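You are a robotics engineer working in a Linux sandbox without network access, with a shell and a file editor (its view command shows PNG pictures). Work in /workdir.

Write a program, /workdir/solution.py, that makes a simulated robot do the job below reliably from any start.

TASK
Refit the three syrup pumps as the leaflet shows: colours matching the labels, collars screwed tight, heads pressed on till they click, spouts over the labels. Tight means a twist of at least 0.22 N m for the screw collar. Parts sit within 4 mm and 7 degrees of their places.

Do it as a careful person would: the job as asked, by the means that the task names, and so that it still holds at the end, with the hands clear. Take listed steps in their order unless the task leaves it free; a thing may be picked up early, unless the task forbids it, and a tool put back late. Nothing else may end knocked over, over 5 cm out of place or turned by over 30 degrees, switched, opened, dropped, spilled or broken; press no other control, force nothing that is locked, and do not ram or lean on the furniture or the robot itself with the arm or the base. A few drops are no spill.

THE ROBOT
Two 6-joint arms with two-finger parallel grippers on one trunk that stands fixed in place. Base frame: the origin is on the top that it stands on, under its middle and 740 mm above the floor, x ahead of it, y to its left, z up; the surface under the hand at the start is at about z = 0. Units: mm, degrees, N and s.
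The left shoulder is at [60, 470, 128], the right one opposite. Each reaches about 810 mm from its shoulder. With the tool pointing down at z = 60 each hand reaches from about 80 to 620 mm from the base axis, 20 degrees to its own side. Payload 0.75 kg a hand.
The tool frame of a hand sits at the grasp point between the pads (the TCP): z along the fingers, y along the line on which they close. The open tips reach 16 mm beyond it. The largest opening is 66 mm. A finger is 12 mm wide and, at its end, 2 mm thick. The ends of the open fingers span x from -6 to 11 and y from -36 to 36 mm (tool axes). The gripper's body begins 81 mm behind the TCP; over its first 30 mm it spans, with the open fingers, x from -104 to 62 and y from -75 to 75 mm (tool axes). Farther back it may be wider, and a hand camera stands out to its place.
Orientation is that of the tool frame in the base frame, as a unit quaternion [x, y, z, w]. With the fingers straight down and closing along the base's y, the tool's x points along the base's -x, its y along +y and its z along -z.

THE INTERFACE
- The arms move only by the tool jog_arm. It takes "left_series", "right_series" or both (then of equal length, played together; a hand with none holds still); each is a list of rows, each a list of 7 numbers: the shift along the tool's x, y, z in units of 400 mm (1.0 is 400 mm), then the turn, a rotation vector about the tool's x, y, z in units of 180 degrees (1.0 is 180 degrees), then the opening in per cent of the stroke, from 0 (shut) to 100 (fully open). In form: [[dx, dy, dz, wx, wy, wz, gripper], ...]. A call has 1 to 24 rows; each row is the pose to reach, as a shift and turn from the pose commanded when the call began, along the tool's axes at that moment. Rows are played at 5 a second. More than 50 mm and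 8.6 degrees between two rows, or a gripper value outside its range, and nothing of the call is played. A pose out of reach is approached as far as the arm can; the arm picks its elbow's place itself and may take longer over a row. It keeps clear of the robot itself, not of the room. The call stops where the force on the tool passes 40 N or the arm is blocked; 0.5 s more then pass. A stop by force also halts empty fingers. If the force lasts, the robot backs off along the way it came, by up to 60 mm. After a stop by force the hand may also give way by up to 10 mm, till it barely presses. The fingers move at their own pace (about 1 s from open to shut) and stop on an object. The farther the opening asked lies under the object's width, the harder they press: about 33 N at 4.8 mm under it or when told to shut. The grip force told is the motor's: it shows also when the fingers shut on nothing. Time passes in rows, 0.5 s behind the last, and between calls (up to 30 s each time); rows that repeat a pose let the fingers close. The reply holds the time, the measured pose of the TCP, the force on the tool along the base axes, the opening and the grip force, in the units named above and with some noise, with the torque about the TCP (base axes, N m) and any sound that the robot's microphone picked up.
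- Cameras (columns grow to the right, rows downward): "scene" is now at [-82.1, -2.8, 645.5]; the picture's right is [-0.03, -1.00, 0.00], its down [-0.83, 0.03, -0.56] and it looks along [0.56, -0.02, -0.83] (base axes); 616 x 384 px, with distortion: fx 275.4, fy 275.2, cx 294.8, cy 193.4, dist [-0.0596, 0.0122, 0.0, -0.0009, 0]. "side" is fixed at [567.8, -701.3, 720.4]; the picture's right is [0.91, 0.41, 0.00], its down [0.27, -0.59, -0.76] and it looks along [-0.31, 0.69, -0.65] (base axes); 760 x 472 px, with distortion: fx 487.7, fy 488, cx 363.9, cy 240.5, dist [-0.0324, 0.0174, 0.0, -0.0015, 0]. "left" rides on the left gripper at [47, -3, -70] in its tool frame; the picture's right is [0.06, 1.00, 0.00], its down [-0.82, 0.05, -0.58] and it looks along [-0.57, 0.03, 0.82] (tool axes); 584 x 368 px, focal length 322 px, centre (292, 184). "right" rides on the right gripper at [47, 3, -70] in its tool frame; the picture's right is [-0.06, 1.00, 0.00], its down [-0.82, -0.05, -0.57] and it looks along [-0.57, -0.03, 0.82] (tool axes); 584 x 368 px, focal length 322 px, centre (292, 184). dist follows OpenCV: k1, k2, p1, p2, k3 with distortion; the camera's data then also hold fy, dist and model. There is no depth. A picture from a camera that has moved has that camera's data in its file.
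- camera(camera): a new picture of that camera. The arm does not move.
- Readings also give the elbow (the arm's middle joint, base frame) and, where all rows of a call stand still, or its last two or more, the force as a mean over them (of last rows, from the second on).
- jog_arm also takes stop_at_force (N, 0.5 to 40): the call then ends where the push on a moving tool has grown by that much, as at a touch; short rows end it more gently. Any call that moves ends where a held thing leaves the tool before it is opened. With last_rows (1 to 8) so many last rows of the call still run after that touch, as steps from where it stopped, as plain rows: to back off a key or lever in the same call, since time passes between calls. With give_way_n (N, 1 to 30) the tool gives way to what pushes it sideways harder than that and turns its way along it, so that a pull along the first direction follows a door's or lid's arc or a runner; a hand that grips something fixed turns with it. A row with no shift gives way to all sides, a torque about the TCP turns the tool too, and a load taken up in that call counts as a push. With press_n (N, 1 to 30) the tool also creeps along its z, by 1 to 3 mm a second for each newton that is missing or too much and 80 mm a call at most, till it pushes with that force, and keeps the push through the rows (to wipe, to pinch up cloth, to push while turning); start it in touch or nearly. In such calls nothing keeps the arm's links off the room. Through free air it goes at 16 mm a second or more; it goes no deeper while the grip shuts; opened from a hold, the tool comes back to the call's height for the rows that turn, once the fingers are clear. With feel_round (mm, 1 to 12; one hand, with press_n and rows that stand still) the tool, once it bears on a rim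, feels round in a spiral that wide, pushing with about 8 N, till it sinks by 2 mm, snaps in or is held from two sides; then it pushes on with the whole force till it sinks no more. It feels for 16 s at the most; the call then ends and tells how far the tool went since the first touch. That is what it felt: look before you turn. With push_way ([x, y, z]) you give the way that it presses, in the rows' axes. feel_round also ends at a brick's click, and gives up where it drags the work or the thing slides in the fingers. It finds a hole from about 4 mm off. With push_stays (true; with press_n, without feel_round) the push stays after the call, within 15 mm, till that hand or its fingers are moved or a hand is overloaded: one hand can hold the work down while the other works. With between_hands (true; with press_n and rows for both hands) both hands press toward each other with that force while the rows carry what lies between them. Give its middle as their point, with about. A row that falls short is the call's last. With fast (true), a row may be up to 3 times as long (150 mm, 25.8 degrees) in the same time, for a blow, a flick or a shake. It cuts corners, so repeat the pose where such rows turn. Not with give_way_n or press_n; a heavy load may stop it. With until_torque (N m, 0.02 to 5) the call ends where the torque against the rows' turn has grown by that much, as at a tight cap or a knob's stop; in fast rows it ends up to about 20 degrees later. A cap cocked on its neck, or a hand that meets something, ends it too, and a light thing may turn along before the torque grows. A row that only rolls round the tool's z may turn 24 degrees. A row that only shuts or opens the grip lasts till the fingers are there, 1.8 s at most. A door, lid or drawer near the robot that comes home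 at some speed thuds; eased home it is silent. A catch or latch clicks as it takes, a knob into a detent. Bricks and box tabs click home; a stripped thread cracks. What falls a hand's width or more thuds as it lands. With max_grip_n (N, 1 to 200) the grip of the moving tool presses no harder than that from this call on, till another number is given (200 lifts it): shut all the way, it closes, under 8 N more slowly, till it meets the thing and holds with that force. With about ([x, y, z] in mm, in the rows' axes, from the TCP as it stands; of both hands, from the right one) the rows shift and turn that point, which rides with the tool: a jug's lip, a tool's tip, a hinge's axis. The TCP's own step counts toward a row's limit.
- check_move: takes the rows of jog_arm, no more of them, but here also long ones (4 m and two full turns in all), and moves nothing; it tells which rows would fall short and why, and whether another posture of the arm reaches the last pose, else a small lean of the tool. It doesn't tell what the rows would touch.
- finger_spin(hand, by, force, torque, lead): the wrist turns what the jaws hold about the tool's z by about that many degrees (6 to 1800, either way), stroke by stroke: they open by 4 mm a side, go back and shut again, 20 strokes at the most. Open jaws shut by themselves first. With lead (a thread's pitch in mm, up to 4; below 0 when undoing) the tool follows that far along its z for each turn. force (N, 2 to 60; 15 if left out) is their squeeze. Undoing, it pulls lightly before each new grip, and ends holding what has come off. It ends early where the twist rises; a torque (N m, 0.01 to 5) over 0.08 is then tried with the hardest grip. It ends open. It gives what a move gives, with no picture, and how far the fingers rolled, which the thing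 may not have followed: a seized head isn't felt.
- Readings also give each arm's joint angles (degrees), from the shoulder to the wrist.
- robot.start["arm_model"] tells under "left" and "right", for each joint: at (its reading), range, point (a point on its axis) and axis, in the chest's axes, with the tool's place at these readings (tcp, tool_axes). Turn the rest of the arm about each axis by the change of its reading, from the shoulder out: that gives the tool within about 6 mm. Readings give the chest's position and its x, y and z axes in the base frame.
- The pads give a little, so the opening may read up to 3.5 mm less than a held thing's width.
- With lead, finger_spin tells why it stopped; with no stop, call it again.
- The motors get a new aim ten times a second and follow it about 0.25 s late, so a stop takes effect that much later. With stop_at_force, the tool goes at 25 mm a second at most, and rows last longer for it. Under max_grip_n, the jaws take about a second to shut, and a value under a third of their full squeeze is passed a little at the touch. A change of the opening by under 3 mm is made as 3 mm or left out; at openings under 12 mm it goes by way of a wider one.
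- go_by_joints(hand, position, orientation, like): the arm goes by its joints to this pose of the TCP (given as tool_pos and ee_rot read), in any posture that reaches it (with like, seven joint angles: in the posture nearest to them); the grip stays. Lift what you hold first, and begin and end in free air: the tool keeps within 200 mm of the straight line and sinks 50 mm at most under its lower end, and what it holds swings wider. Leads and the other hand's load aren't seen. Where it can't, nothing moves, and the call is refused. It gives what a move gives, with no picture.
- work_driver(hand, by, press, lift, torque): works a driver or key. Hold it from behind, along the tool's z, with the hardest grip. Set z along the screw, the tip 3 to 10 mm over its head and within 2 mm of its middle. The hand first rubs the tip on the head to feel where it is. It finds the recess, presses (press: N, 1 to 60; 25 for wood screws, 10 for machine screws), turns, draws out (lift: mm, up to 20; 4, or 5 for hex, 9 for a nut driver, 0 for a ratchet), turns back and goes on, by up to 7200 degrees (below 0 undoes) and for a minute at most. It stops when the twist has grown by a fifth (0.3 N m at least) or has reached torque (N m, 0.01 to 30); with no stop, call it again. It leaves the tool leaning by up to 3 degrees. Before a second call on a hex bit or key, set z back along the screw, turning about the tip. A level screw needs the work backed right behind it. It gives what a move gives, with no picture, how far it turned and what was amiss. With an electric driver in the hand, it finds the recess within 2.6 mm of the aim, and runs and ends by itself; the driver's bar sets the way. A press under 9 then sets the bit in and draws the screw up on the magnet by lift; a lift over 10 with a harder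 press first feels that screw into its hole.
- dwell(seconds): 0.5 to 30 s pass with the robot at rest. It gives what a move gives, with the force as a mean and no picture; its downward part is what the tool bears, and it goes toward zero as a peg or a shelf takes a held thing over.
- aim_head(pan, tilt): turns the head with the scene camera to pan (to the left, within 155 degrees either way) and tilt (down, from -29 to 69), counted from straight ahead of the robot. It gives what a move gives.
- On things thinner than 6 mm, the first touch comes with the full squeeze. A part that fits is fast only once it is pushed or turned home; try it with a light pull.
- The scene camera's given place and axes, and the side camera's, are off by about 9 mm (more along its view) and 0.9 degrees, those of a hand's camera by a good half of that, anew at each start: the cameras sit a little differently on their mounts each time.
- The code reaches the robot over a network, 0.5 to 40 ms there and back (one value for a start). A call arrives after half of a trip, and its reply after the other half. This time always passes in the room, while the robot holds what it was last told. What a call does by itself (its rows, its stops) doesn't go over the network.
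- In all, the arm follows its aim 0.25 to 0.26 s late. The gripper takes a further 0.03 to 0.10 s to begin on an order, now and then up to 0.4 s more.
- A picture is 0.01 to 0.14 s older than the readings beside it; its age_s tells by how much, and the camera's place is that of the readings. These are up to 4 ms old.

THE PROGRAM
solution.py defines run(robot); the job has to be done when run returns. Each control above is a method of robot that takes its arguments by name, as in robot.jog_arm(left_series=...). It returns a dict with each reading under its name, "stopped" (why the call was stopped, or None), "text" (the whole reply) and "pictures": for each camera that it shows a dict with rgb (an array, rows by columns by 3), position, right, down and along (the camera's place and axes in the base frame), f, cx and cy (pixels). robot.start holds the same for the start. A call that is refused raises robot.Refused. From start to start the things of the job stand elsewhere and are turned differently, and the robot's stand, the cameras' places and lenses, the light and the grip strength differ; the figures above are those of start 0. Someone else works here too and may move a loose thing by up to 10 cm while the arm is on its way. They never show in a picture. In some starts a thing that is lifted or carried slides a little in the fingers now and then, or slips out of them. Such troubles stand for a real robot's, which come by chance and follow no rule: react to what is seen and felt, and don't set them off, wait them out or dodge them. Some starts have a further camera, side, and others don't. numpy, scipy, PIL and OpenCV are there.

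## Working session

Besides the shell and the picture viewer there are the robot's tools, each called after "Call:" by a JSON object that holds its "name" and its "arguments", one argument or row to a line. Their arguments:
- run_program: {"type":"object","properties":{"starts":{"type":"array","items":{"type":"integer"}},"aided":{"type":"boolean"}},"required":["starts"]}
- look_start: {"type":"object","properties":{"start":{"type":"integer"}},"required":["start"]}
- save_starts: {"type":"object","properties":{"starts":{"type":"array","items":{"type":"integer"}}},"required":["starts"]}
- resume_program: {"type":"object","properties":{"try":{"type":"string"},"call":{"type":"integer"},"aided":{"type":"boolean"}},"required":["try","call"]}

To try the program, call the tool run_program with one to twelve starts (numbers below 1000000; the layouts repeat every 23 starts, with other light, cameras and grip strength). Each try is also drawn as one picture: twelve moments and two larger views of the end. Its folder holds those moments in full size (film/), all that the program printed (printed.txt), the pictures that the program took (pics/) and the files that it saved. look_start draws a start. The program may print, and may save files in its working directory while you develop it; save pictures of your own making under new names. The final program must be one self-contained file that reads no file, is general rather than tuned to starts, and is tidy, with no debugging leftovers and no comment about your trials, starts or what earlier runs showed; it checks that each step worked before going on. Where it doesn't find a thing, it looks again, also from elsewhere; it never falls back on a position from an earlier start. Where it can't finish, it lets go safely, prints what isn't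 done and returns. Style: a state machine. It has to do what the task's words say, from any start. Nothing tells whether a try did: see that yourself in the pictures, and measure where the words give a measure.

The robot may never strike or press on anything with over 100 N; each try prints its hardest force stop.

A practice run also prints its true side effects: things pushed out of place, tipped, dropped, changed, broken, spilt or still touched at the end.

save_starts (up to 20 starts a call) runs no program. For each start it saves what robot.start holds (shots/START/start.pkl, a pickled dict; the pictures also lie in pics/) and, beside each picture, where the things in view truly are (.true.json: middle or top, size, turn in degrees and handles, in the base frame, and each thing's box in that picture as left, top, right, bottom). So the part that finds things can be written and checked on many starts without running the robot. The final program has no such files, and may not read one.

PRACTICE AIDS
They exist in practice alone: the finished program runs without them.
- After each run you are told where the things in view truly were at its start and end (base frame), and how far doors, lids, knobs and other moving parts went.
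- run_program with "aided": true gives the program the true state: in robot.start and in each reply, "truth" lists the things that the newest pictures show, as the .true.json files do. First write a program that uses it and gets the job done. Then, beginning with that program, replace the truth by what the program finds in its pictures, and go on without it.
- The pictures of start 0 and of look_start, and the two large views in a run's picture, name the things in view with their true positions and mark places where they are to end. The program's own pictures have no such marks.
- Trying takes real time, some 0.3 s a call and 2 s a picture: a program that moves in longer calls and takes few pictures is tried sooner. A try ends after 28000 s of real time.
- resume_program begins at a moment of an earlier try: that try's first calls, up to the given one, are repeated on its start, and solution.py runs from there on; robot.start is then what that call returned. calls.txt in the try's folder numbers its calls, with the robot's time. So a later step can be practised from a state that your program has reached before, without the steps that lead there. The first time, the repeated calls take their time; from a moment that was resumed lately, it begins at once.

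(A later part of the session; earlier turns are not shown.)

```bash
        if kind.shape.spout and not self.fast:
            return self.press_top
        self.cell.fitted[self.colour].append(kind)
        self.cell.set_station(self.cell.station)
        self.jobs.pop(0)
        self.begin_job()
        return self.choose

    def screw(self):
        """Run the collar down, stroke by stroke, and tighten it."""
        cell, opening = self.cell, 58.0
        _, arm = best_of(cell.arms, lambda arm: summed(
            cell.unease(arm, self.on_axis(arm, height, roll), opening, (self.colour,))
            for height in (120, 200) for roll in range(-150, 151, 60)))
        if not arm:
            raise Setback("neither arm stands upright over the collar")
        self.arm, arm.opening = arm, opening
        cell.go(arm, self.on_axis(arm, 200, -WRIST_RANGE))
        if not cell.track_station(arm.look()):
            cell.find_station()
            raise Setback("the station has been moved")
        turned_by = 0.0
        while turned_by < 1600:
            arm.glide(self.on_axis(arm, 124, -WRIST_RANGE)) if turned_by == 0 else None
            arm.land(self.on_axis(arm, 120, -WRIST_RANGE), PAD * UP, 1.2)
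            arm.grip(0)
            note("stroke", turned_by, arm.gap, arm.pose()(PAD * UP) - cell.seat(self.colour, 0).at, arm.force)
            if arm.gap < 2 * COLLAR.shape.radii[0] - 5:
                raise Setback("the fingers don't hold the collar")
            start = arm.rolled()
            while arm.rolled() < WRIST_RANGE - 12 and not self.fast:
                before, by = arm.rolled(), min(WRIST_RANGE - arm.rolled(), 170)
                arm.roll(by, by / 360 * THREAD_PITCH, until_torque=0.12)
                note("turned", arm.rolled(), arm.force, arm.twist, arm.stopped)
                self.fast = bool(arm.stopped) and self.tighten()
                if arm.rolled() < before + 3:
                    break
            turned_by += max(arm.rolled() - start, 100)
            arm.grip(opening if self.fast else 52)
            if self.fast:
                arm.glide(raised(arm.pose(), 80))
                return self.check
            arm.roll(-WRIST_RANGE - arm.rolled(), step=23)
        raise Setback("the collar doesn't get tight")

    def turn_spout(self):
        """Grip the head on its pump, and turn its spout over the label."""
        kind = self.kind
        thing = Thing(kind, self.seen)
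        berth = Berth(self.cell.seat(self.colour, self.seen.at[2]), 0, (self.colour,))
        _, plan = plan_move(self.cell, thing, berth)
        if not plan:
            raise Setback("no grasp for turning the spout")
        self.setbacks += 1
        self.arm, turn, pitch = plan
        arm, tool = self.arm, grasp_pose(kind, self.seen, turn, pitch)
        arm.opening = kind.width + SPREAD
        self.cell.go(arm, backed(tool, APPROACH))
        arm.land(tool)
        arm.grip(0)
        self.need_hold()
        arm.glide(berth.pose * self.seen.inverse() * arm.pose(), 2)
        self.let_go()
        arm.glide(backed(arm.pose(), APPROACH))
        return self.check

    def press_top(self):
        """Press the head on with the shut fingertips."""
        tip, top = PAD + 5 * UP, self.seen(self.kind.shape.height * UP)
        _, choice = best_of([(arm, Pose(top - axes @ tip, axes)) for arm in self.cell.arms
                             for axes in (tool_down(yaw) for yaw in TURNS)], lambda choice: summed(
            self.cell.unease(choice[0], raised(choice[1], height), 0, (self.colour,)) for height in (0, APPROACH)))
        if not choice:
            raise Setback("neither arm stands upright over the head")
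        self.arm, tool = choice
        arm = self.arm
        arm.opening = 0.0
        self.cell.go(arm, raised(tool, 25))
        arm.land(raised(tool, 6), tip)
        arm.probe(raised(tool, -5), 6)
        self.fast = any(arm.press(tip, force) for force in (18, 25, 32))
        arm.opening = self.kind.width + SPREAD
        arm.glide(raised(tool, 30))
        if not self.fast:
            raise Setback("the head doesn't click")
        return self.check

    def recover(self):
        """Get clear, and go on from what is true now."""
        if not self.ready:
            return self.prepare
        arm = self.arm
        arm.grip(arm.opening)
        if self.held and self.holds():
            self.cell.withdraw(arm)
            if self.refusals >= 2:
                self.spot = Berth(self.thing.pose, self.kind.lift - 15, (self.thing.holder,))
            return self.carry
        self.let_go()
        self.cell.withdraw(arm)
        return self.check if self.on_pump else self.choose

    def give_up(self):
        """Put back what is in the hand, and stop."""
        try:
            if self.held and self.holds():
                self.cell.withdraw(self.arm)
                tool = self.thing.pose * self.held.inverse()
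                self.cell.go(self.arm, raised(tool, self.kind.lift))
                self.arm.probe(tool, 8)
        except (Setback, self.robot.Refused) as setback:
            print(f"give_up: {setback}")
        return self.finish

    def finish(self):
        for arm in (self.arm, self.cell.other(self.arm)):
            try:
                arm.load = arm.load[:0]
                if arm.opening < arm.gap + 5:
                    arm.grip(min(arm.gap + SPREAD, STROKE))
                self.cell.withdraw(arm)
                self.cell.park(arm)
            except (Setback, self.robot.Refused) as setback:
                print(f"finish: {setback}")
        print("Not done: " + ", ".join(f"{kind.name} ({colour} pump)" for kind, colour in self.jobs)
              if self.jobs else "All three pumps are refitted.")

    # What the states share

    def holds(self):
        return -4.5 < self.arm.gap - self.kind.width < 3.5

    def need_hold(self):
        if not self.holds():
            raise Setback(f"the {self.kind.name} isn't between the fingers")

    def let_go(self):
        arm = self.arm
        self.held, arm.load = None, arm.load[:0]
        if arm.opening < arm.gap + 5:
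            arm.grip(min(max(arm.gap, self.kind.width) + SPREAD, STROKE))

    def letting_go(self):
        """The tool pose at which the held part is in its berth."""
        return spun(self.berth().pose, self.spin) * self.held.inverse()

    def lookout(self):
        """A tool pose beside the berth, from which the camera sees the pump's disc past the held part."""
        arm, outlook = self.arm, self.arm.outlook()
        hover = raised(self.letting_go(), self.berth().lead_in + HOVER + 5)
        disc = self.cell.seat(self.colour, STATION_TOP)(circle_edge(0 * UP, DISC_RADIUS + 4, 24)[:, 0])
        side = unit(hover.axes[:, 1] * [1, 1, 0])
        ways = np.array([np.cross(side, UP), side, UP])
        shifts = np.array(list(itertools.product((-90, -60, -30, 0, 30, 60, 90), (-60, -40, 40, 60), (0, 25, 50)))) @ ways
        _, tool = best_of([Pose(hover.at + shift, hover.axes) for shift in shifts], lambda tool: (
            10 * (1 - outlook.shows(tool.inverse()(disc))) + norm(tool.at - hover.at) / 50
            + 0.3 * self.cell.unease(arm, tool, arm.gap, least=12, loaded=True)))
        return tool or hover

    def see_held(self, view):
        """Correct the held part's pose, should it have slid in the fingers."""
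        kind, pose = self.kind, view.tool * self.held
        across = unit(np.cross(view.tool.axes[:, 1], pose.axes[:, 2]))
        axes = np.array([across, np.cross(pose.axes[:, 2], across), pose.axes[:, 2]]).T
        fit = Fit([view], kind.shape, pose, freedom((1, 0.3, 1), (0.5, 2, 3), axes, kind.grip * axes[:, 2]), (5, 4, 3, 2, 2))
        twist = pose.twist_to(fit.pose)
        note("held", fit.count, fit.quality, twist[:3] @ axes, deg(twist[3:] @ axes))
        held_log(self, view)

    def on_the_pump(self, view):
        """The pose of the job's part on its pump, or None if the view doesn't show it there."""
        kind = self.kind
        self.cell.track_station(view)
        seat = self.cell.seat(self.colour, kind.seat)
        if kind is SPRING:
            return seat
        guesses = turned(raised(seat, 6), 45, 5) if kind.shape.spout else [raised(seat, 6)]
        score, pose = scan(view, kind.seated, guesses, grid(8, 1, UP[None])) if kind.seated.tone else (1, seat)
        fit = Fit([view], kind.seated, pose, freedom((0.7, 0.7, 2), (0, 0, 4)), (4, 3, 2))
        note("on pump", score, fit.count, fit.quality)
        return fit.pose

    def on_axis(self, arm, height, roll):
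        """The tool upright on the pump's axis, with its pads at a height and its wrist rolled by some degrees."""
        tool = Pose(self.cell.seat(self.colour, height + PAD[2]).at, tool_down(0))
        q = arm.kin.inverse(arm.calibration.base.inverse() * tool)
        return tool if q is None else spun(tool, rad(roll) - (q - arm.calibration.offsets)[5] * arm.kin.signs[5])

    def tighten(self):
        """Creep on from a rise of the twist; tells whether it has come to be tight."""
        arm, firm = self.arm, 0
        for step in range(16):
            if arm.rolled() > WRIST_RANGE + 6:
                break
            arm.roll(0.5 if firm else 1.5)
            note("creep", arm.rolled(), arm.twist)
            firm = firm + 1 if arm.twist > TIGHT else 0
            if firm == 2:
                return True
            if step >= 4 and arm.twist < 0.12:
                break
        return False


def run(robot):
    refit = Refit(robot)
    refit.run(refit.prepare)
E
cat > dev/logger.py <<'E'


import pickle, time, os, traceback
np.set_printoptions(precision=1,suppress=True,linewidth=200)
class Logged:
    """dev only: logs the calls; pickles as nothing"""
    def __init__(s,r):
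        s.r=r; s.start=r.start; s.Refused=r.Refused; s.log=[]; s.t0=time.time(); s.n=0; s.views=[]; s.tag=''; s.job=''; s.out=open('notes.txt','w'); s.last={}
    def __getattr__(s,n):
        if n.startswith('__'): raise AttributeError(n)
        def f(**kw):
            rep=getattr(s.r,n)(**kw); s.n+=1; s.last=rep if n!='camera' else s.last
            s.log.append((s.n,n,kw,{k:v for k,v in rep.items() if k!='pictures'}))
            for l in rep.get('text','').split('\n'):
                if l.startswith(('heard','stopped')) or 'reach' in l: note('>>',l[:150])
            return rep
        return f
    def save(s):
        pickle.dump(s.log,open('log.pkl','wb')); pickle.dump(s.views,open('views.pkl','wb')); print('calls',s.n,'real %.0f'%(time.time()-s.t0),'cpu %.0f'%time.process_time()); s.out.close()
def note(*a):
    print(ROBOT.n,*['%.2f'%x if isinstance(x,(float,np.floating)) else x for x in a],file=ROBOT.out,flush=True)
def _pp(p): return p and (p.at.copy(),p.axes.copy())
_look=Arm.look
def _logged_look(self):
    v=_look(self); m=ROBOT.machine
    ROBOT.views.append(dict(n=ROBOT.n,side=self.side,jpg=cv2.imencode('.png',v.rgb)[1] if 0 else None,pose=_pp(v.pose),tool=_pp(v.tool),gap=self.gap,tag=ROBOT.tag,job=ROBOT.job,
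        held=_pp(m.held),station=_pp(m.cell.station),focal=v.focal,centre=v.centre,thing=_pp(m.thing and m.thing.pose),pic=sum(e[1]=='camera' for e in ROBOT.log))); return v
Arm.look=_logged_look
def held_log(m,v): pass
class _P(pickle.Pickler):
    def persistent_id(s,o):
        if isinstance(o,Logged): return 'ROBOT'
        if isinstance(o,type) and globals().get(o.__name__) is o and o.__module__==Arm.__module__: return 'G:'+o.__name__
        if isinstance(o,View): return 'NONE'
        if isinstance(o,(Kind,Holder,Solid)):
            for k,v in NAMED.items():
                if v is o: return 'N:'+k
NAMED={}
for _k in(BARREL,SPRING,COLLAR,*PLUNGERS.values(),*HEADS.values()):
    NAMED[_k.name]=_k
    for _a in('shape','stored','seated'): NAMED[_k.name+'.'+_a]=getattr(_k,_a)
NAMED.update(stand=STAND,board=BOARD)
class _U(pickle.Unpickler):
    def persistent_load(s,p): return ROBOT if p=='ROBOT' else None if p=='NONE' else NAMED[p[2:]] if p[0]=='N' else globals()[p[2:]]
def enter(m,state):
    ROBOT.tag=state.__name__; ROBOT.job=m.jobs and (m.kind.name,m.colour); note('==',ROBOT.tag,*(ROBOT.job if ROBOT.tag=='choose' else ()))
    if ROBOT.tag in('choose','recover','screw','check') and ROBOT.n:
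        m.resume=ROBOT.tag
        with open(f'state{ROBOT.n}.pkl','wb') as f: _P(f).dump(m)
_print=print
def print(*a,**k):
    if 'file' not in k and not ROBOT.out.closed: note('!!',*a)
    _print(*a,**k)
def run(robot):
    global ROBOT
    ROBOT=robot=Logged(robot)
    try:
        if os.path.exists('/workdir/dev/resume.txt') and robot.start['time']>0:
            run_,n=open('/workdir/dev/resume.txt').read().split(); m=_U(open(f'/workdir/runs/{run_}/state{n}.pkl','rb')).load(); robot.n=int(n)
            st=pickle.load(open('/workdir/shots/0/start.pkl','rb'))
            for a in m.cell.arms: a.lens=View(st['pictures'][a.side])
            robot.machine=m; m.run(getattr(m,m.resume))
        else: m=robot.machine=Refit(robot); m.run(m.prepare)
    except Exception: traceback.print_exc()
    finally: robot.save()
E
./build.sh dev/logger.py; ls runs/016_start0/pics | head -5; cat runs/016_start0/calls.txt | tail -3 | cut -c1-200; python3 -c "
import json,glob
print(json.load(open(sorted(glob.glob('/workdir/runs/016_start0/pics/*.json'))[0])))"
```

```text
317_right.json
317_right.png
319_right.json
319_right.png
339_right.json
338 441.6 s jog_arm
339 444.1 s jog_arm
340 444.1 s camera
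{'position': [262.7, -131.5, 197.9], 'right': [-0.8432, -0.5369, 0.0292], 'down': [-0.4237, 0.6968, 0.5787], 'along': [-0.331, 0.4755, -0.815], 'f': 322.5, 'cx': 292.0, 'cy': 184.0, 'age_s': 0.113}
```

```bash
cd /workdir && ls && wc -l src/*.py dev/*.py && cat build.sh
```

```text
build.sh
dev
old
pics
runs
shots
solution.py
src
start0
   141 src/10_kin.py
   218 src/12_vision.py
   147 src/14_shapes.py
    76 src/16_calib.py
    61 src/18_room.py
   179 src/20_arm.py
   234 src/30_cell.py
   139 src/34_stock.py
    79 src/40_plan.py
   425 src/50_machine.py
    73 dev/base0.py
    28 dev/c1.py
    12 dev/col1.py
    28 dev/col2.py
    43 dev/err1.py
    20 dev/err2.py
     4 dev/fake.py
    11 dev/fing.py
    57 dev/fing2.py
    35 dev/fing3.py
    70 dev/fit1.py
    13 dev/fric.py
    20 dev/g1.py
    18 dev/k1.py
    39 dev/k2.py
    25 dev/kin.py
    12 dev/lay.py
    34 dev/lib.py
    65 dev/logger.py
    16 dev/mont.py
    12 dev/o1.py
    25 dev/p1.py
    31 dev/pf.py
    10 dev/plot.py
     7 dev/s1.py
     6 dev/s2.py
    33 dev/sag.py
    18 dev/t1.py
    21 dev/t2.py
    26 dev/t3.py
    10 dev/t4.py
    23 dev/t5.py
    19 dev/t6.py
    32 dev/t7.py
    31 dev/t8.py
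    35 dev/t9.py
     4 dev/v1.py
    17 dev/v2.py
    21 dev/v3.py
     5 dev/v4.py
    41 dev/vis0.py
    51 dev/x.py
  2800 total
#!/bin/bash
cd /workdir; cat src/*.py "$@" > solution.py; python3 -m py_compile solution.py && rm -rf __pycache__
```

```bash
cd /workdir && cat src/00*.py src/10_kin.py src/12_vision.py 2>/dev/null
```

```text
import copy
import itertools

import cv2
import numpy as np
from scipy.optimize import least_squares
from scipy.spatial.distance import cdist
from scipy.spatial.transform import Rotation

rad, deg, norm = np.radians, np.degrees, np.linalg.norm
UP = np.array([0.0, 0.0, 1.0])


# ---------------------------------------------------------------- geometry and kinematics

def rot_z(a):
    c, s = np.cos(a), np.sin(a)
    return np.array([[c, -s, 0], [s, c, 0], [0, 0, 1]])


def rot_y(a):
    c, s = np.cos(a), np.sin(a)
    return np.array([[c, 0, s], [0, 1, 0], [-s, 0, c]])


def rot_of(vector):
    return cv2.Rodrigues(np.array(vector, float))[0]


def vec_of(matrix):
    return Rotation.from_matrix(matrix).as_rotvec()


def unit(v):
    return v / np.maximum(norm(v, axis=-1, keepdims=True), 1e-9)


def wrap(angle):
    return (angle + np.pi) % (2 * np.pi) - np.pi


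def bearing(way):
    return np.arctan2(way[1], way[0])


def tool_down(yaw, tilt=0.0):
    """Tool axes with the camera facing along yaw and the fingers leaning that way by tilt."""
    return rot_z(yaw) @ rot_y(np.pi - tilt)


class Pose:
    """A place and axes."""

    def __init__(self, at=(0, 0, 0), axes=np.eye(3)):
        self.at, self.axes = np.array(at, float), axes

    def __mul__(self, other):
        return Pose(self(other.at), self.axes @ other.axes)

    def __call__(self, points):
        return self.at + np.asarray(points) @ self.axes.T

    def inverse(self):
        return Pose(-self.axes.T @ self.at, self.axes.T)

    def moved(self, twist):
        """Shifted and turned about its own origin, along the outer axes."""
        return Pose(self.at + twist[:3], rot_of(twist[3:]) @ self.axes)

    def twist_to(self, other):
        return np.r_[other.at - self.at, vec_of(other.axes @ self.axes.T)]


def raised(pose, height):
    return Pose(pose.at + height * UP, pose.axes)


def backed(tool, length):
    return tool * Pose([0, 0, -length])


def spun(pose, angle):
    return pose * Pose(axes=rot_z(angle))


UPPER_ARM = np.array([59.55, 0.0, 300.0])
FOREARM = 300.0
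HAND = 199.8
JOINTS = [0, 1, 3, 4, 5, 6]


class Kinematics:
    """Closed-form model of one arm, with the wrist bent the usual way."""

    def __init__(self, start, side):
        model = start["arm_model"][side]
        self.shoulder = np.array(model["point"][1]) + np.round(start["chest position"])
        mirror = np.sign(model["axis"][0][2])
        self.signs = np.array([mirror, 1, 1, mirror, 1, mirror])
        self.limits = rad(np.array(model["range"])[JOINTS])
        self.limits[2, 0] = np.arctan2(UPPER_ARM[0], UPPER_ARM[2])
        self.limits[4, 0] = rad(12)
        self.limits[5] = rad([-172, 172])

    def frames(self, q):
        """TCP, tool axes, and a point on each joint's axis with that axis."""
        q = q * self.signs
        r1 = rot_z(q[0])
        r2 = r1 @ rot_y(q[1])
        r3 = r2 @ rot_y(q[2])
        r4 = r3 @ rot_z(q[3])
        tool = r4 @ rot_y(q[4]) @ rot_z(q[5])
        elbow = self.shoulder + r2 @ UPPER_ARM
        wrist = elbow + r3[:, 2] * FOREARM
        points = np.array([self.shoulder, self.shoulder, elbow, wrist, wrist, wrist])
        axes = np.array([UP, r1[:, 1], r1[:, 1], r3[:, 2], r4[:, 1], tool[:, 2]])
        return wrist + tool[:, 2] * HAND, tool, points, axes * self.signs[:, None]

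    def forward(self, q):
        return Pose(*self.frames(q)[:2])

    def jacobian(self, q, point=np.zeros(3)):
        tcp, tool, points, axes = self.frames(q)
        return np.vstack([np.cross(axes, tcp + tool @ point - points).T, axes.T])

    def inverse(self, tool):
        wrist = tool.at - tool.axes[:, 2] * HAND - self.shoulder
        upper, crook = norm(UPPER_ARM), np.arctan2(UPPER_ARM[0], UPPER_ARM[2])
        cosine = (wrist @ wrist - upper ** 2 - FOREARM ** 2) / (2 * upper * FOREARM)
        if abs(cosine) > 1:
            return None
        bend = np.arccos(cosine)
        swing = bearing(wrist)
        lift = (np.arctan2(norm(wrist[:2]), wrist[2]) - crook
                - np.arctan2(FOREARM * np.sin(bend), upper + FOREARM * cosine))
        m = (rot_z(swing) @ rot_y(lift + bend + crook)).T @ tool.axes
        return self.signs * [swing, lift, bend + crook, np.arctan2(m[1, 2], m[0, 2]),
                             np.arccos(np.clip(m[2, 2], -1, 1)), np.arctan2(m[2, 1], -m[2, 0])]

    def margin(self, q):
        return min((q - self.limits[:, 0]).min(), (self.limits[:, 1] - q).min())


# ---------------------------------------------------------------- pictures, and fitting shapes to them

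def camera_pose(picture):
    axes = np.array([picture["right"], picture["down"], picture["along"]]).T
    return Pose(picture["position"], Rotation.from_matrix(axes).as_matrix())


def ramp(value, low, high):
    return np.clip((value - low) / (high - low), 0, 1)


# hue, its tolerance and the least saturation, once the table has been made grey
HUES = {"orange": (23, 15, 0.62), "pink": (-18, 19, 0.28), "green": (130, 28, 0.30), "blue": (215, 28, 0.24)}
DISC = cv2.getStructuringElement(cv2.MORPH_ELLIPSE, (5, 5))


class View:
    """A picture, balanced on the table's colour, with the pose of its camera."""

    def __init__(self, picture):
        self.pose = camera_pose(picture)
        self.focal = np.array([picture["f"], picture.get("fy", picture["f"])])
        self.centre = np.array([picture["cx"], picture["cy"]]) - 0.5
        rgb = np.ascontiguousarray(picture["rgb"])
        if picture.get("dist") is not None:
            lens = np.vstack([np.c_[np.diag(self.focal), self.centre], [0, 0, 1]])
            rgb = cv2.undistort(rgb, lens, np.array(picture["dist"], float))
        self.develop(rgb)

    def develop(self, rgb):
        self.rgb = rgb
        image = cv2.GaussianBlur(rgb.astype(np.float32), (0, 0), 0.7)
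        some = image[::4, ::4].reshape(-1, 3) + 1
        level = some.mean(1)
        pale = (np.ptp(some, axis=1) < 0.4 * level) & (level > np.median(level)) & (some.max(1) < 245)
        pale = some[pale] if pale.sum() > 50 else some
        image /= np.median(pale / pale.mean(1, keepdims=True), 0) * np.median(pale.mean(1))
        self.shade = np.sqrt(image + 0.03)
        self.light = image.mean(2)
        red, green, blue = np.moveaxis(image, 2, 0) / (self.light + 0.08)
        self.chroma = (2 * red - green - blue) / 6 ** 0.5 + 1j * (green - blue) / 2 ** 0.5
        self.clear = np.ones_like(self.light)
        self.tones = {}

    def tone(self, name):
        """How much each pixel looks like the named material, from 0 to 1."""
        if name not in self.tones:
            if name == "dark":
                self.tones[name] = ramp(np.log(self.light + 0.02), np.log(0.75), np.log(0.15))
            elif name == "wire":
                grey = self.shade.mean(2)
                ridges = abs(cv2.Laplacian(grey, -1)) / (cv2.GaussianBlur(grey, (0, 0), 3) + 0.2)
                self.tones[name] = cv2.erode(ramp(cv2.GaussianBlur(ridges, (0, 0), 1.2), 0.012, 0.045), DISC)
            elif name == "not blue":
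                self.tones[name] = 1 - self.tone("blue")
            else:
                hue, tolerance, least = HUES[name]
                off = abs(np.angle(self.chroma * np.exp(-1j * rad(hue)), deg=True))
                self.tones[name] = (ramp(off, tolerance + 4, tolerance - 4)
                                    * ramp(abs(self.chroma), 0.6 * least, 1.15 * least))
            self.tones[name] = self.tones[name].astype(np.float32)
        return self.tones[name]

    def project(self, points):
        local = (points - self.pose.at) @ self.pose.axes
        return local[..., :2] / np.maximum(local[..., 2:], 1) * self.focal + self.centre

    def hide(self, points):
        """Leave out of account what lies behind the convex body with these corners."""
        points = points[(points - self.pose.at) @ self.pose.axes[:, 2] > 5]
        if len(points) > 2:
            cv2.fillConvexPoly(self.clear, cv2.convexHull(np.round(self.project(points)).astype(np.int32)), 0)

    def hide_balls(self, balls):
        depths = (balls[:, :3] - self.pose.at) @ self.pose.axes[:, 2]
        for ball, depth in zip(balls, depths):
            if depth > 2 * ball[3]:
                centre = np.round(self.project(ball[:3])).astype(int).tolist()
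                cv2.circle(self.clear, centre, int(ball[3] * self.focal[0] / depth), 0, -1)

    def shows(self, points):
        """The share of these points that are in the picture and not hidden."""
        return sample(self.clear, self.project(points)[:, None]).mean()


def sample(image, pixels):
    """The image's values at a table of pixels; zero outside."""
    pixels = np.clip(pixels, -5, 5000).astype(np.float32)
    return np.concatenate([cv2.remap(image, pixels[k:k + 30000], None, cv2.INTER_LINEAR)
                           for k in range(0, len(pixels), 30000)])


def circle_edge(centre, radius, count):
    """Edges are arrays of (point, tangent, outward direction)."""
    angles = np.arange(count) * 2 * np.pi / count
    out = np.c_[np.cos(angles), np.sin(angles), 0 * angles]
    return np.stack([centre + radius * out, np.cross(UP, out), out], 1)


def line_edge(a, b, outward, count):
    a, b = np.array(a, float), np.array(b, float)
    points = a + (b - a) * (np.arange(count)[:, None] + 1) / (count + 1)
    return np.stack(np.broadcast_arrays(points, unit(b - a), outward), 1)


def match_edges(view, pose, edges, tone, reach):
    """For each edge point in view: the point, its pixel as found, the normal there, and whether it was found."""
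    points = pose(edges[:, 0])
    at = view.project(points)
    seen = sample(view.clear, at[:, None])[:, 0] > 0.99 if len(at) else np.zeros(0, bool)
    edges, points, at = edges[seen], points[seen], at[seen]
    if not len(at):
        return edges[:, 0], at, at, np.zeros(0, bool)
    along, out = (view.project(points + 0.1 * edges[:, k] @ pose.axes.T) - at for k in (1, 2))
    across = unit(along)[:, ::-1] * [1, -1]
    across *= np.where(np.sum(across * out, 1) < 0, -1, 1)[:, None]
    steps = np.arange(-reach - 2, reach + 2.1, 0.5)
    strip = at[:, None] + across[:, None] * steps[:, None]
    shade = sample(view.shade, strip)
    slope = norm(shade[:, 4:-2] - shade[:, 2:-4], axis=2)
    before, middle, after = slope[:, :-2], slope[:, 1:-1], slope[:, 2:]
    clear = sample(view.clear, strip)
    worth = middle * (middle >= after) * (middle > before) * (np.minimum(clear[:, :-8], clear[:, 8:]) > 0.99)
    worth *= middle > 0.025
    if tone:
        values = sample(view.tone(tone), strip)
        contrast = values[:, :-8] - values[:, 8:]
        worth = np.sqrt(worth) * contrast * (contrast > 0.15)
    offsets = steps[4:-4]
    rows, best = np.arange(len(at)), np.argmax(worth * np.exp(-(offsets / reach) ** 2), 1)
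    a, b, c = before[rows, best], middle[rows, best], after[rows, best]
    shift = offsets[best] + 0.5 * np.clip(0.5 * (a - c) / np.minimum(a - 2 * b + c, -1e-9), -1, 1)
    return edges[:, 0], at + across * shift[:, None], across, worth[rows, best] > 0


def freedom(shift, turn, axes=np.eye(3), pivot=np.zeros(3)):
    """How far a pose may be off, as a matrix of twists: spreads along and about the given axes (mm, degrees).
    It turns about the pivot, which is given from its origin."""
    spread = np.kron(np.eye(2), axes) * np.r_[np.ones(3) * shift, rad(np.ones(3) * turn)]
    spread[:3, 3:] = np.cross(pivot, spread[3:, 3:].T).T
    return spread


class Fit:
    """The pose at which a shape's edges lie on those of the views; quality is the share that do."""

    def __init__(self, views, shape, guess, spread, reaches=(8, 5, 3, 2, 2)):
        x = np.zeros(6)
        for reach in reaches:
            pose = guess.moved(spread @ x)
            matches = [(view, *match_edges(view, pose, edges, tone, reach))
                       for view in views for edges, tone in shape(pose.inverse()(view.pose.at))
                       if tone or reach < 6]
            for _ in range(4):
                miss, jac = self.misses(matches, guess.moved(spread @ x))
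                jac = jac @ spread
                weighted = jac.T / (1 + (miss / max(reach / 4, 0.6)) ** 2)
                firmness = weighted @ jac + np.eye(6)
                x -= np.linalg.solve(firmness, weighted @ miss + x)
        self.pose = guess.moved(spread @ x)
        self.covariance = spread @ np.linalg.inv(firmness) @ spread.T
        self.count = int(np.sum(abs(self.misses(matches, self.pose)[0]) < 1))
        self.quality = self.count / max(sum(len(match[1]) for match in matches), 1)

    @staticmethod
    def misses(matches, pose):
        misses, jacs = [np.zeros(0)], [np.zeros((0, 6))]
        for view, points, pixels, across, found in matches:
            points, across = pose(points[found]), across[found]
            local = (points - view.pose.at) @ view.pose.axes
            pull = across * view.focal / local[:, 2:]
            pull = np.c_[pull, -np.sum(pull * local[:, :2], 1) / local[:, 2]] @ view.pose.axes.T
            misses.append(np.sum((view.project(points) - pixels[found]) * across, 1))
            jacs.append(np.c_[pull, np.cross(points - pose.at, pull)])
        return np.concatenate(misses), np.vstack(jacs)


def grid(span, step, axes=np.eye(3)[:2]):
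    """Shifts along these axes, as far as span either way."""
    return np.array(list(itertools.product(np.arange(-span, span + 0.1, step), repeat=len(axes)))) @ axes


def turned(pose, span, step):
    return [spun(pose, angle) for angle in rad(np.arange(-span, span + 0.1, step))]


def scan(view, shape, guesses, shifts):
    """The best score and pose of a shape's outline among the guesses, shifted; 1 is a perfect outline."""
    margin = max(0.8 * norm(shifts[1] - shifts[0]), 1.5 * norm(guesses[0].at - view.pose.at) / view.focal[0])
    best = (-1.0, guesses[0])
    for pose in guesses:
        score, seen, count = np.zeros(len(shifts)), np.zeros(len(shifts)), 0
        for edges, tone in shape(pose.inverse()(view.pose.at)):
            if tone and len(edges):
                edges = edges[::1 + len(edges) // 60]
                inner, outer = (view.project(pose(edges[:, 0] + way * edges[:, 2]) + shifts[:, None])
                                for way in (-margin, margin))
                clear = sample(view.clear, inner) * sample(view.clear, outer)
                score += np.sum((sample(view.tone(tone), inner) - sample(view.tone(tone), outer)) * clear, 1)
                seen += clear.sum(1)
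                count += len(edges)
        score /= np.maximum(seen, 0.7 * count + 1e-6)
        if score.max() > best[0]:
            best = (score.max(), Pose(pose.at + shifts[np.argmax(score)], pose.axes))
    return best


WORK_AREA = np.stack(np.meshgrid(np.arange(-90.0, 600, 3), np.arange(-570.0, 571, 3), 0.0), -1)[:, :, 0]


def peaks(view, tone, height, radius, count):
    """The likeliest places on the table of patches with this tone and radius, at this height."""
    image = sample(view.tone(tone) * view.clear, view.project(WORK_AREA + height * UP))
    response = cv2.GaussianBlur(image, (0, 0), radius / 6) - cv2.GaussianBlur(image, (0, 0), radius / 2)
    tops = (response > 0.12) & (response == cv2.dilate(response, np.ones((int(radius / 3) * 2 + 1,) * 2)))
    return WORK_AREA[tops][np.argsort(-response[tops])[:count]]
```

```bash
cd /workdir && cat src/14_shapes.py src/16_calib.py src/18_room.py
```

```text
# ---------------------------------------------------------------- the shapes of things

COLOURS = ("orange", "green", "pink")
NECKS = {"orange": np.array([0, 90.0, 0]), "green": np.zeros(3), "pink": np.array([0, -90.0, 0])}
STATION_HALF = np.array([50.5, 140.5])      # the labels are on its -x side
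STATION_TOP = 101.0
DISC_RADIUS = 30.6
NECK_TOP = 118.0


def box_edges(half, height, count):
    corners = [np.r_[half * sign, height] for sign in ([1, 1], [-1, 1], [-1, -1], [1, -1])]
    return np.vstack([line_edge(a, b, unit(a + b) * [1, 1, 0], count)
                      for a, b in zip(corners, corners[1:] + corners[:1])])


def station_shape(eye):
    discs = [(circle_edge(NECKS[c] + STATION_TOP * UP, DISC_RADIUS, 70), c) for c in COLOURS]
    return discs + [(box_edges(STATION_HALF, STATION_TOP, 25), None)]


def bare_station_shape(eye):
    rims = [circle_edge(NECKS[c] + NECK_TOP * UP, radius, 30) for c in COLOURS for radius in (11.0, 16.1)]
    return station_shape(eye) + [(np.vstack(rims), None)]


def finger_shape(gap):
    """The outline of both fingers as the hand's camera sees it, in the tool frame."""
    lines = [((8.2, 1.06, 16), (13.25, 12.79, -10), (1, 0, 0.2), 25),
             ((6.5, -0.07, 15.25), (-2, -0.11, 15.22), (0, -1, 0), 10),
             ((-1.31, -0.17, 16), (-18.3, 4.53, -30), (0, -1, 0), 30)]
    one = np.vstack([line_edge(*line) for line in lines])
    one[:, 0, 1] += gap / 2
    return lambda eye: [(np.vstack([one, one * [1, -1, 1]]), "dark")]


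FINGER_HULL = np.array([[8.4, 0.6, 16.3], [-1.6, -0.4, 16.3], [22, 33, -55], [-28, 7, -55], [-28, 45, -55]])


class Solid:
    """A turned part: its profile runs from the foot to the top as (radius, height), about its own z."""

    def __init__(self, profile, tone, bores=(), spout=()):
        self.radii, self.heights = np.array(profile, float).T
        self.tone, self.bores, self.spout = tone, bores, spout
        self.height = self.heights[-1]
        levels = np.union1d(self.heights, np.arange(self.heights[0], self.height, 10))
        self.skin = np.vstack([circle_edge(z * UP, self.radii[abs(self.heights - z) < 0.1].max(
            initial=np.interp(z, self.heights, self.radii)), 8)[:, 0] for z in levels]
            + [np.linspace(a, b, 5) for a, b, _ in spout])

    def __call__(self, eye):
        corners = list(zip(self.radii, self.heights))
        edges = [circle_edge(z * UP, r, int(12 + 2.5 * r)) for r, z in corners]
        edges += [circle_edge(self.height * UP, r, int(12 + 2.5 * r)) for r in self.bores]
        for (r0, z0), (r1, z1) in zip(corners, corners[1:]):
            if z1 - z0 > 3:
                edges += flanks(eye, Pose(z0 * UP), r0, r1, z1 - z0)
        for a, b, radius in self.spout:
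            way = np.subtract(b, a)
            edges += flanks(eye, Pose(a, rot_y(np.arctan2(way[0], way[2]))), radius, radius, norm(way))
        edges = np.vstack(edges)
        near = edges[:, 0] + 0.5 * edges[:, 2]
        steps = np.arange(-70, 70, 0.7)
        ray = near[:, None] + unit(near - eye)[:, None] * steps[:, None]
        within = norm(ray[..., :2], axis=2) < np.interp(ray[..., 2], self.heights, self.radii, 0, 0)
        shown, backed = ~within[:, steps < -0.5].any(1), within[:, steps >= -0.5].any(1)
        return [(edges[shown & ~backed], self.tone), (edges[shown & backed], None)]


def flanks(eye, foot, r0, r1, length):
    """The two outline edges of a cone that rises along the z of foot."""
    eye = foot.inverse()(eye)
    cosine = (r0 + (r1 - r0) * eye[2] / length) / max(norm(eye[:2]), 1e-6)
    if abs(cosine) > 0.9:
        return []
    edges = []
    for sign in (1, -1):
        out = rot_z(np.arctan2(eye[1], eye[0]) + sign * np.arccos(cosine))[:, 0]
        edges.append(line_edge(foot(r0 * out), foot(r1 * out + length * UP), foot.axes @ out, int(length / 1.5) + 1))
    return edges



class Boxes:
    """The outline of a blue holder made of boxes, each given by two opposite corners."""

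    def __init__(self, *boxes):
        self.low, self.high = np.sort(np.array(boxes, float), 1).transpose(1, 0, 2)
        edges = []
        for low, high in zip(self.low, self.high):
            for axis, signs in itertools.product(range(3), itertools.product((-1, 1), repeat=2)):
                outward, along = np.insert(signs, axis, 0), np.eye(3)[axis] * (high - low) / 2
                middle = (low + high + outward * (high - low)) / 2
                edges.append(line_edge(middle - along, middle + along, unit(outward), int(norm(along) / 3)))
        self.edges = np.vstack(edges)

    def __call__(self, eye):
        edges = self.edges.copy()
        across = unit(np.cross(edges[:, 1], edges[:, 0] - eye))
        edges[:, 2] = across * np.sign(np.sum(across * edges[:, 2], 1, keepdims=True))
        rays = (edges[:, 0] + 0.5 * edges[:, 2] - eye)[:, None] + 1e-9
        crossings = np.sort([(self.low - eye) / rays, (self.high - eye) / rays], 0)
        return [(edges[(crossings[0].max(2) > crossings[1].min(2)).all(1)], "blue")]


class Kind:
    """A sort of part. It is gripped at a height over its foot, with some width, and lifted clear of its holder.
    On the pump its foot meets the entry, is let go, and ends on the seat, at the given heights over the table."""

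    def __init__(self, name, shape, grip, width, lift, heights, stored=None, seated=None):
        self.name, self.shape, self.grip, self.width, self.lift = name, shape, grip, width, lift
        self.entry, self.release, self.seat = heights
        self.stored, self.seated = stored or shape, seated or shape


BARREL_TOP = [(15.1, 88), (15.1, 90.4), (11, 90.4), (11, 108)]
PLUNGER_STEM = [(5.05, 9), (5.05, 49.4), (3.95, 52)]
SPOUT = [((12, 0, 16.5), (41.7, 0, 15.5), 3.4), ((41.7, 0, 15.5), (48.5, 0, 9), 3.4)]
BARREL = Kind("barrel", Solid([(3.8, 0), (3.8, 38), (10.5, 48), (10.5, 88)] + BARREL_TOP, None, [9.5]),
              100.5, 21.0, 106, (118, 30, 30), Solid(BARREL_TOP, "not blue", [9.5]), Solid(BARREL_TOP, None, [9.5]))
SPRING = Kind("spring", Solid([(7, 0), (7, 40)], "wire"), 32, 13.7, 45, (138, 118, 88))
PLUNGERS = {c: Kind(c + " plunger", Solid([(7.7, 0.6), (7.7, 9)] + PLUNGER_STEM, c, [2.3]), 43, 8.8, 35,
                    (138, 128, 128), seated=Solid(PLUNGER_STEM, c, [2.3])) for c in COLOURS}
COLLAR = Kind("collar", Solid([(20.6, 0), (20.6, 19.5), (15, 20.5), (13.6, 36)], "dark", [6]),
              28, 29.2, 35, (180, 115, 106))
HEADS = {c: Kind(c + " head", Solid([(12.5, 0), (12.5, 18.4), (14.45, 22.4), (13, 24)], c, [], SPOUT),
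                 20, 27.3, 35, (180, 174, 170)) for c in COLOURS}


class Holder:
    """The stand or the board: its outline, its size, and its slots with the kinds that each may hold."""

    def __init__(self, name, shape, slots):
        self.name, self.shape, self.slots = name, shape, slots
        self.top = shape.high[:, 2].max()
        self.kinds = {kind for _, kind in slots}


STAND = Holder("stand", Boxes([(-95, -42, 0), (95, 42, 6)], [(-94.5, -21.5, 88.5), (94.5, 21.5, 100)],
                              [(87, -20, 0), (93, 20, 90)], [(-87, -20, 0), (-93, 20, 90)]),
               [((x, 0, 12), BARREL) for x in (-60, 0, 60)])
BOARD = Holder("board", Boxes([(-95, -55, 0), (95, 55, 13)]),
               [((x, y, 13 if kind is SPRING else 5), kind)
                for x in (-60, 0, 60) for y in (-30, 30) for kind in (SPRING, *PLUNGERS.values())])


# ---------------------------------------------------------------- calibration of an arm on the station

# spreads of: joint offsets, the base's shift and tilt, the camera's shift and turn on its mount
CALIBRATION_SPREAD = np.r_[rad([3, 1, 1, 3, 2, 3]), 20, 20, 4, rad([0.4, 0.4, 0.01]), 7, 7, 7, rad([0.5, 0.5, 0.5])]
POSE_NOISE = np.diag(np.r_[[0.2] * 3, rad([0.1] * 3)] ** 2)


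class Calibration:
    """What lies between an arm's readings and the truth, learned from its camera's views of known shapes."""

    def __init__(self, kin):
        self.kin = kin
        self.nominal_mounts = []
        self.sightings = []
        self.fingers = None
        self.x = np.zeros(len(CALIBRATION_SPREAD))

    def note_mount(self, joints, reported):
        mount = self.kin.forward(joints).inverse() * reported
        self.nominal_mounts.append(np.r_[mount.at, vec_of(mount.axes)])
        middle = np.median(self.nominal_mounts, 0)
        self.nominal = Pose(middle[:3], rot_of(middle[3:]))
        self.apply(self.x)

    def apply(self, x):
        values = x * CALIBRATION_SPREAD
        self.x, self.offsets = x, values[:6]
        self.base = Pose(self.kin.shoulder).moved(values[6:12]) * Pose(-self.kin.shoulder)
        self.mount = self.nominal.moved(values[12:])

    def joints_of(self, reported):
        """The joint readings behind a camera pose that came with a picture."""
        return self.kin.inverse(reported * self.nominal.inverse())

    def tool(self, joints):
        return self.base * self.kin.forward(joints + self.offsets)

    @staticmethod
    def sighting(view, fit):
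        """A fitted pose in the camera's frame, with the matrix that turns a miss into standard deviations."""
        turn = np.kron(np.eye(2), view.pose.axes.T)
        seen = view.pose.inverse() * fit.pose
        lever = np.eye(6)
        lever[:3, 3:] = np.cross(seen.at, np.eye(3))
        covariance = turn @ fit.covariance @ turn.T + lever @ POSE_NOISE @ lever.T
        return seen, np.linalg.inv(np.linalg.cholesky(covariance))

    def solve(self, station):
        joints = [self.joints_of(reported) for reported, _, _ in self.sightings]

        def misses(x):
            self.apply(x)
            pairs = [((self.tool(q) * self.mount).inverse() * station, *rest)
                     for q, (_, *rest) in zip(joints, self.sightings)]
            if self.fingers:
                pairs.append((self.mount.inverse(), *self.fingers))
            each = [whiten @ expected.twist_to(seen) for expected, seen, whiten in pairs]
            return np.concatenate([x] + [miss / (1 + miss @ miss / 50) ** 0.25 for miss in each])

        result = least_squares(misses, self.x, method="lm", xtol=1e-4, ftol=1e-5)
        self.apply(result.x)
        return np.sqrt(np.mean(result.fun ** 2))


def coarse_station(view, station, reach):
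    """The station's pose, swung about the camera so that its three discs cover their colours."""
    shifts = np.array(list(itertools.product(range(-reach, reach + 1, 1 + reach // 40), repeat=2)))
    score = np.zeros(len(shifts))
    for colour in COLOURS:
        for radius, sign in ((DISC_RADIUS - 5, 1), (DISC_RADIUS + 6, -1)):
            ring = station(circle_edge(NECKS[colour] + STATION_TOP * UP, radius, 20)[:, 0])
            score += sign * sample(view.tone(colour), view.project(ring) + shifts[:, None]).mean(1)
    right, down = shifts[np.argmax(score)] / view.focal
    return view.pose * Pose(axes=rot_of([-down, right, 0])) * view.pose.inverse() * station


# ---------------------------------------------------------------- what stands in the way

def block(pose, half, bottom, top, radius=0.0):
    """A rectangle, widened by a radius and raised from bottom to top in its own frame."""
    return np.r_[pose.at, pose.axes.ravel(), np.ones(2) * half, bottom, top, radius]


def post(place, radius, top):
    return block(Pose([place[0], place[1], 0]), 0, -100, top, radius)


class Obstacles:
    """Named groups of blocks."""

    def __init__(self):
        self.groups = {}

    def put(self, name, *blocks):
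        self.groups[name] = blocks
        self.blocks = np.array([one for group in self.groups.values() for one in group])
        self.names = [name for name, group in self.groups.items() for _ in group]

    def gaps(self, balls, spared=()):
        """For each block that isn't spared, its distance from the nearest of these balls."""
        blocks = self.blocks[[name not in spared for name in self.names]]
        local = (balls[:, :3] - blocks[:, None, :3]) @ blocks[:, 3:12].reshape(-1, 3, 3)
        half_x, half_y, bottom, top, radius = blocks[:, 12:].T[:, :, None]
        x, y, z = abs(local[..., 0]) - half_x, abs(local[..., 1]) - half_y, local[..., 2]
        return (beyond(beyond(x, y) - radius, np.maximum(z - top, bottom - z)) - balls[:, 3]).min(1)


def beyond(a, b):
    """The distance from a corner, given those from its two sides; negative inside."""
    return np.hypot(np.maximum(a, 0), np.maximum(b, 0)) + np.minimum(np.maximum(a, b), 0)


def balls(a, b, radius, count):
    """A row of balls as (x, y, z, radius); the arms' bodies are made of these."""
    return np.c_[np.linspace(a, b, count), np.linspace(*np.ones(2) * radius, count)]


def ball_gap(a, b):
    return (cdist(a[:, :3], b[:, :3]) - a[:, 3:] - b[:, 3]).min()


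FINGER_BALLS = np.vstack([balls((6, 1.5, 13), (15, 17, -45), (3, 10), 7),
                          balls((0.5, 1.5, 13), (-17, 17, -45), (3, 10), 7), balls((-10, 20, -65), (8, 20, -65), 16, 2)])
HAND_BALLS = np.vstack([balls((-16, -60, -95), (-16, 60, -95), 17, 7), balls((12, -60, -95), (12, 60, -95), 17, 7),
                        balls((-82, 0, -114), (-45, 0, -112), (28, 20), 3), balls((50, 0, -76), (40, 0, -95), 20, 2),
                        balls((0, 0, -135), (0, 0, -200), 38, 3)])
MAST_BALLS = balls((0, 0, 70), (-82, 0, 640), 24, 24)
SIDE_WALLS = 622.0


def blocks_of(kind, pose):
    shape = kind.shape
    return [block(pose, 0, z0, z1, max(r0, r1))
            for r0, r1, z0, z1 in zip(shape.radii, shape.radii[1:], shape.heights, shape.heights[1:]) if z1 - z0 > 2] + [
        block(pose * Pose([30, 0, 0]), (18, 0), 6, 20, 3.4) for _ in shape.spout[:1]]
```

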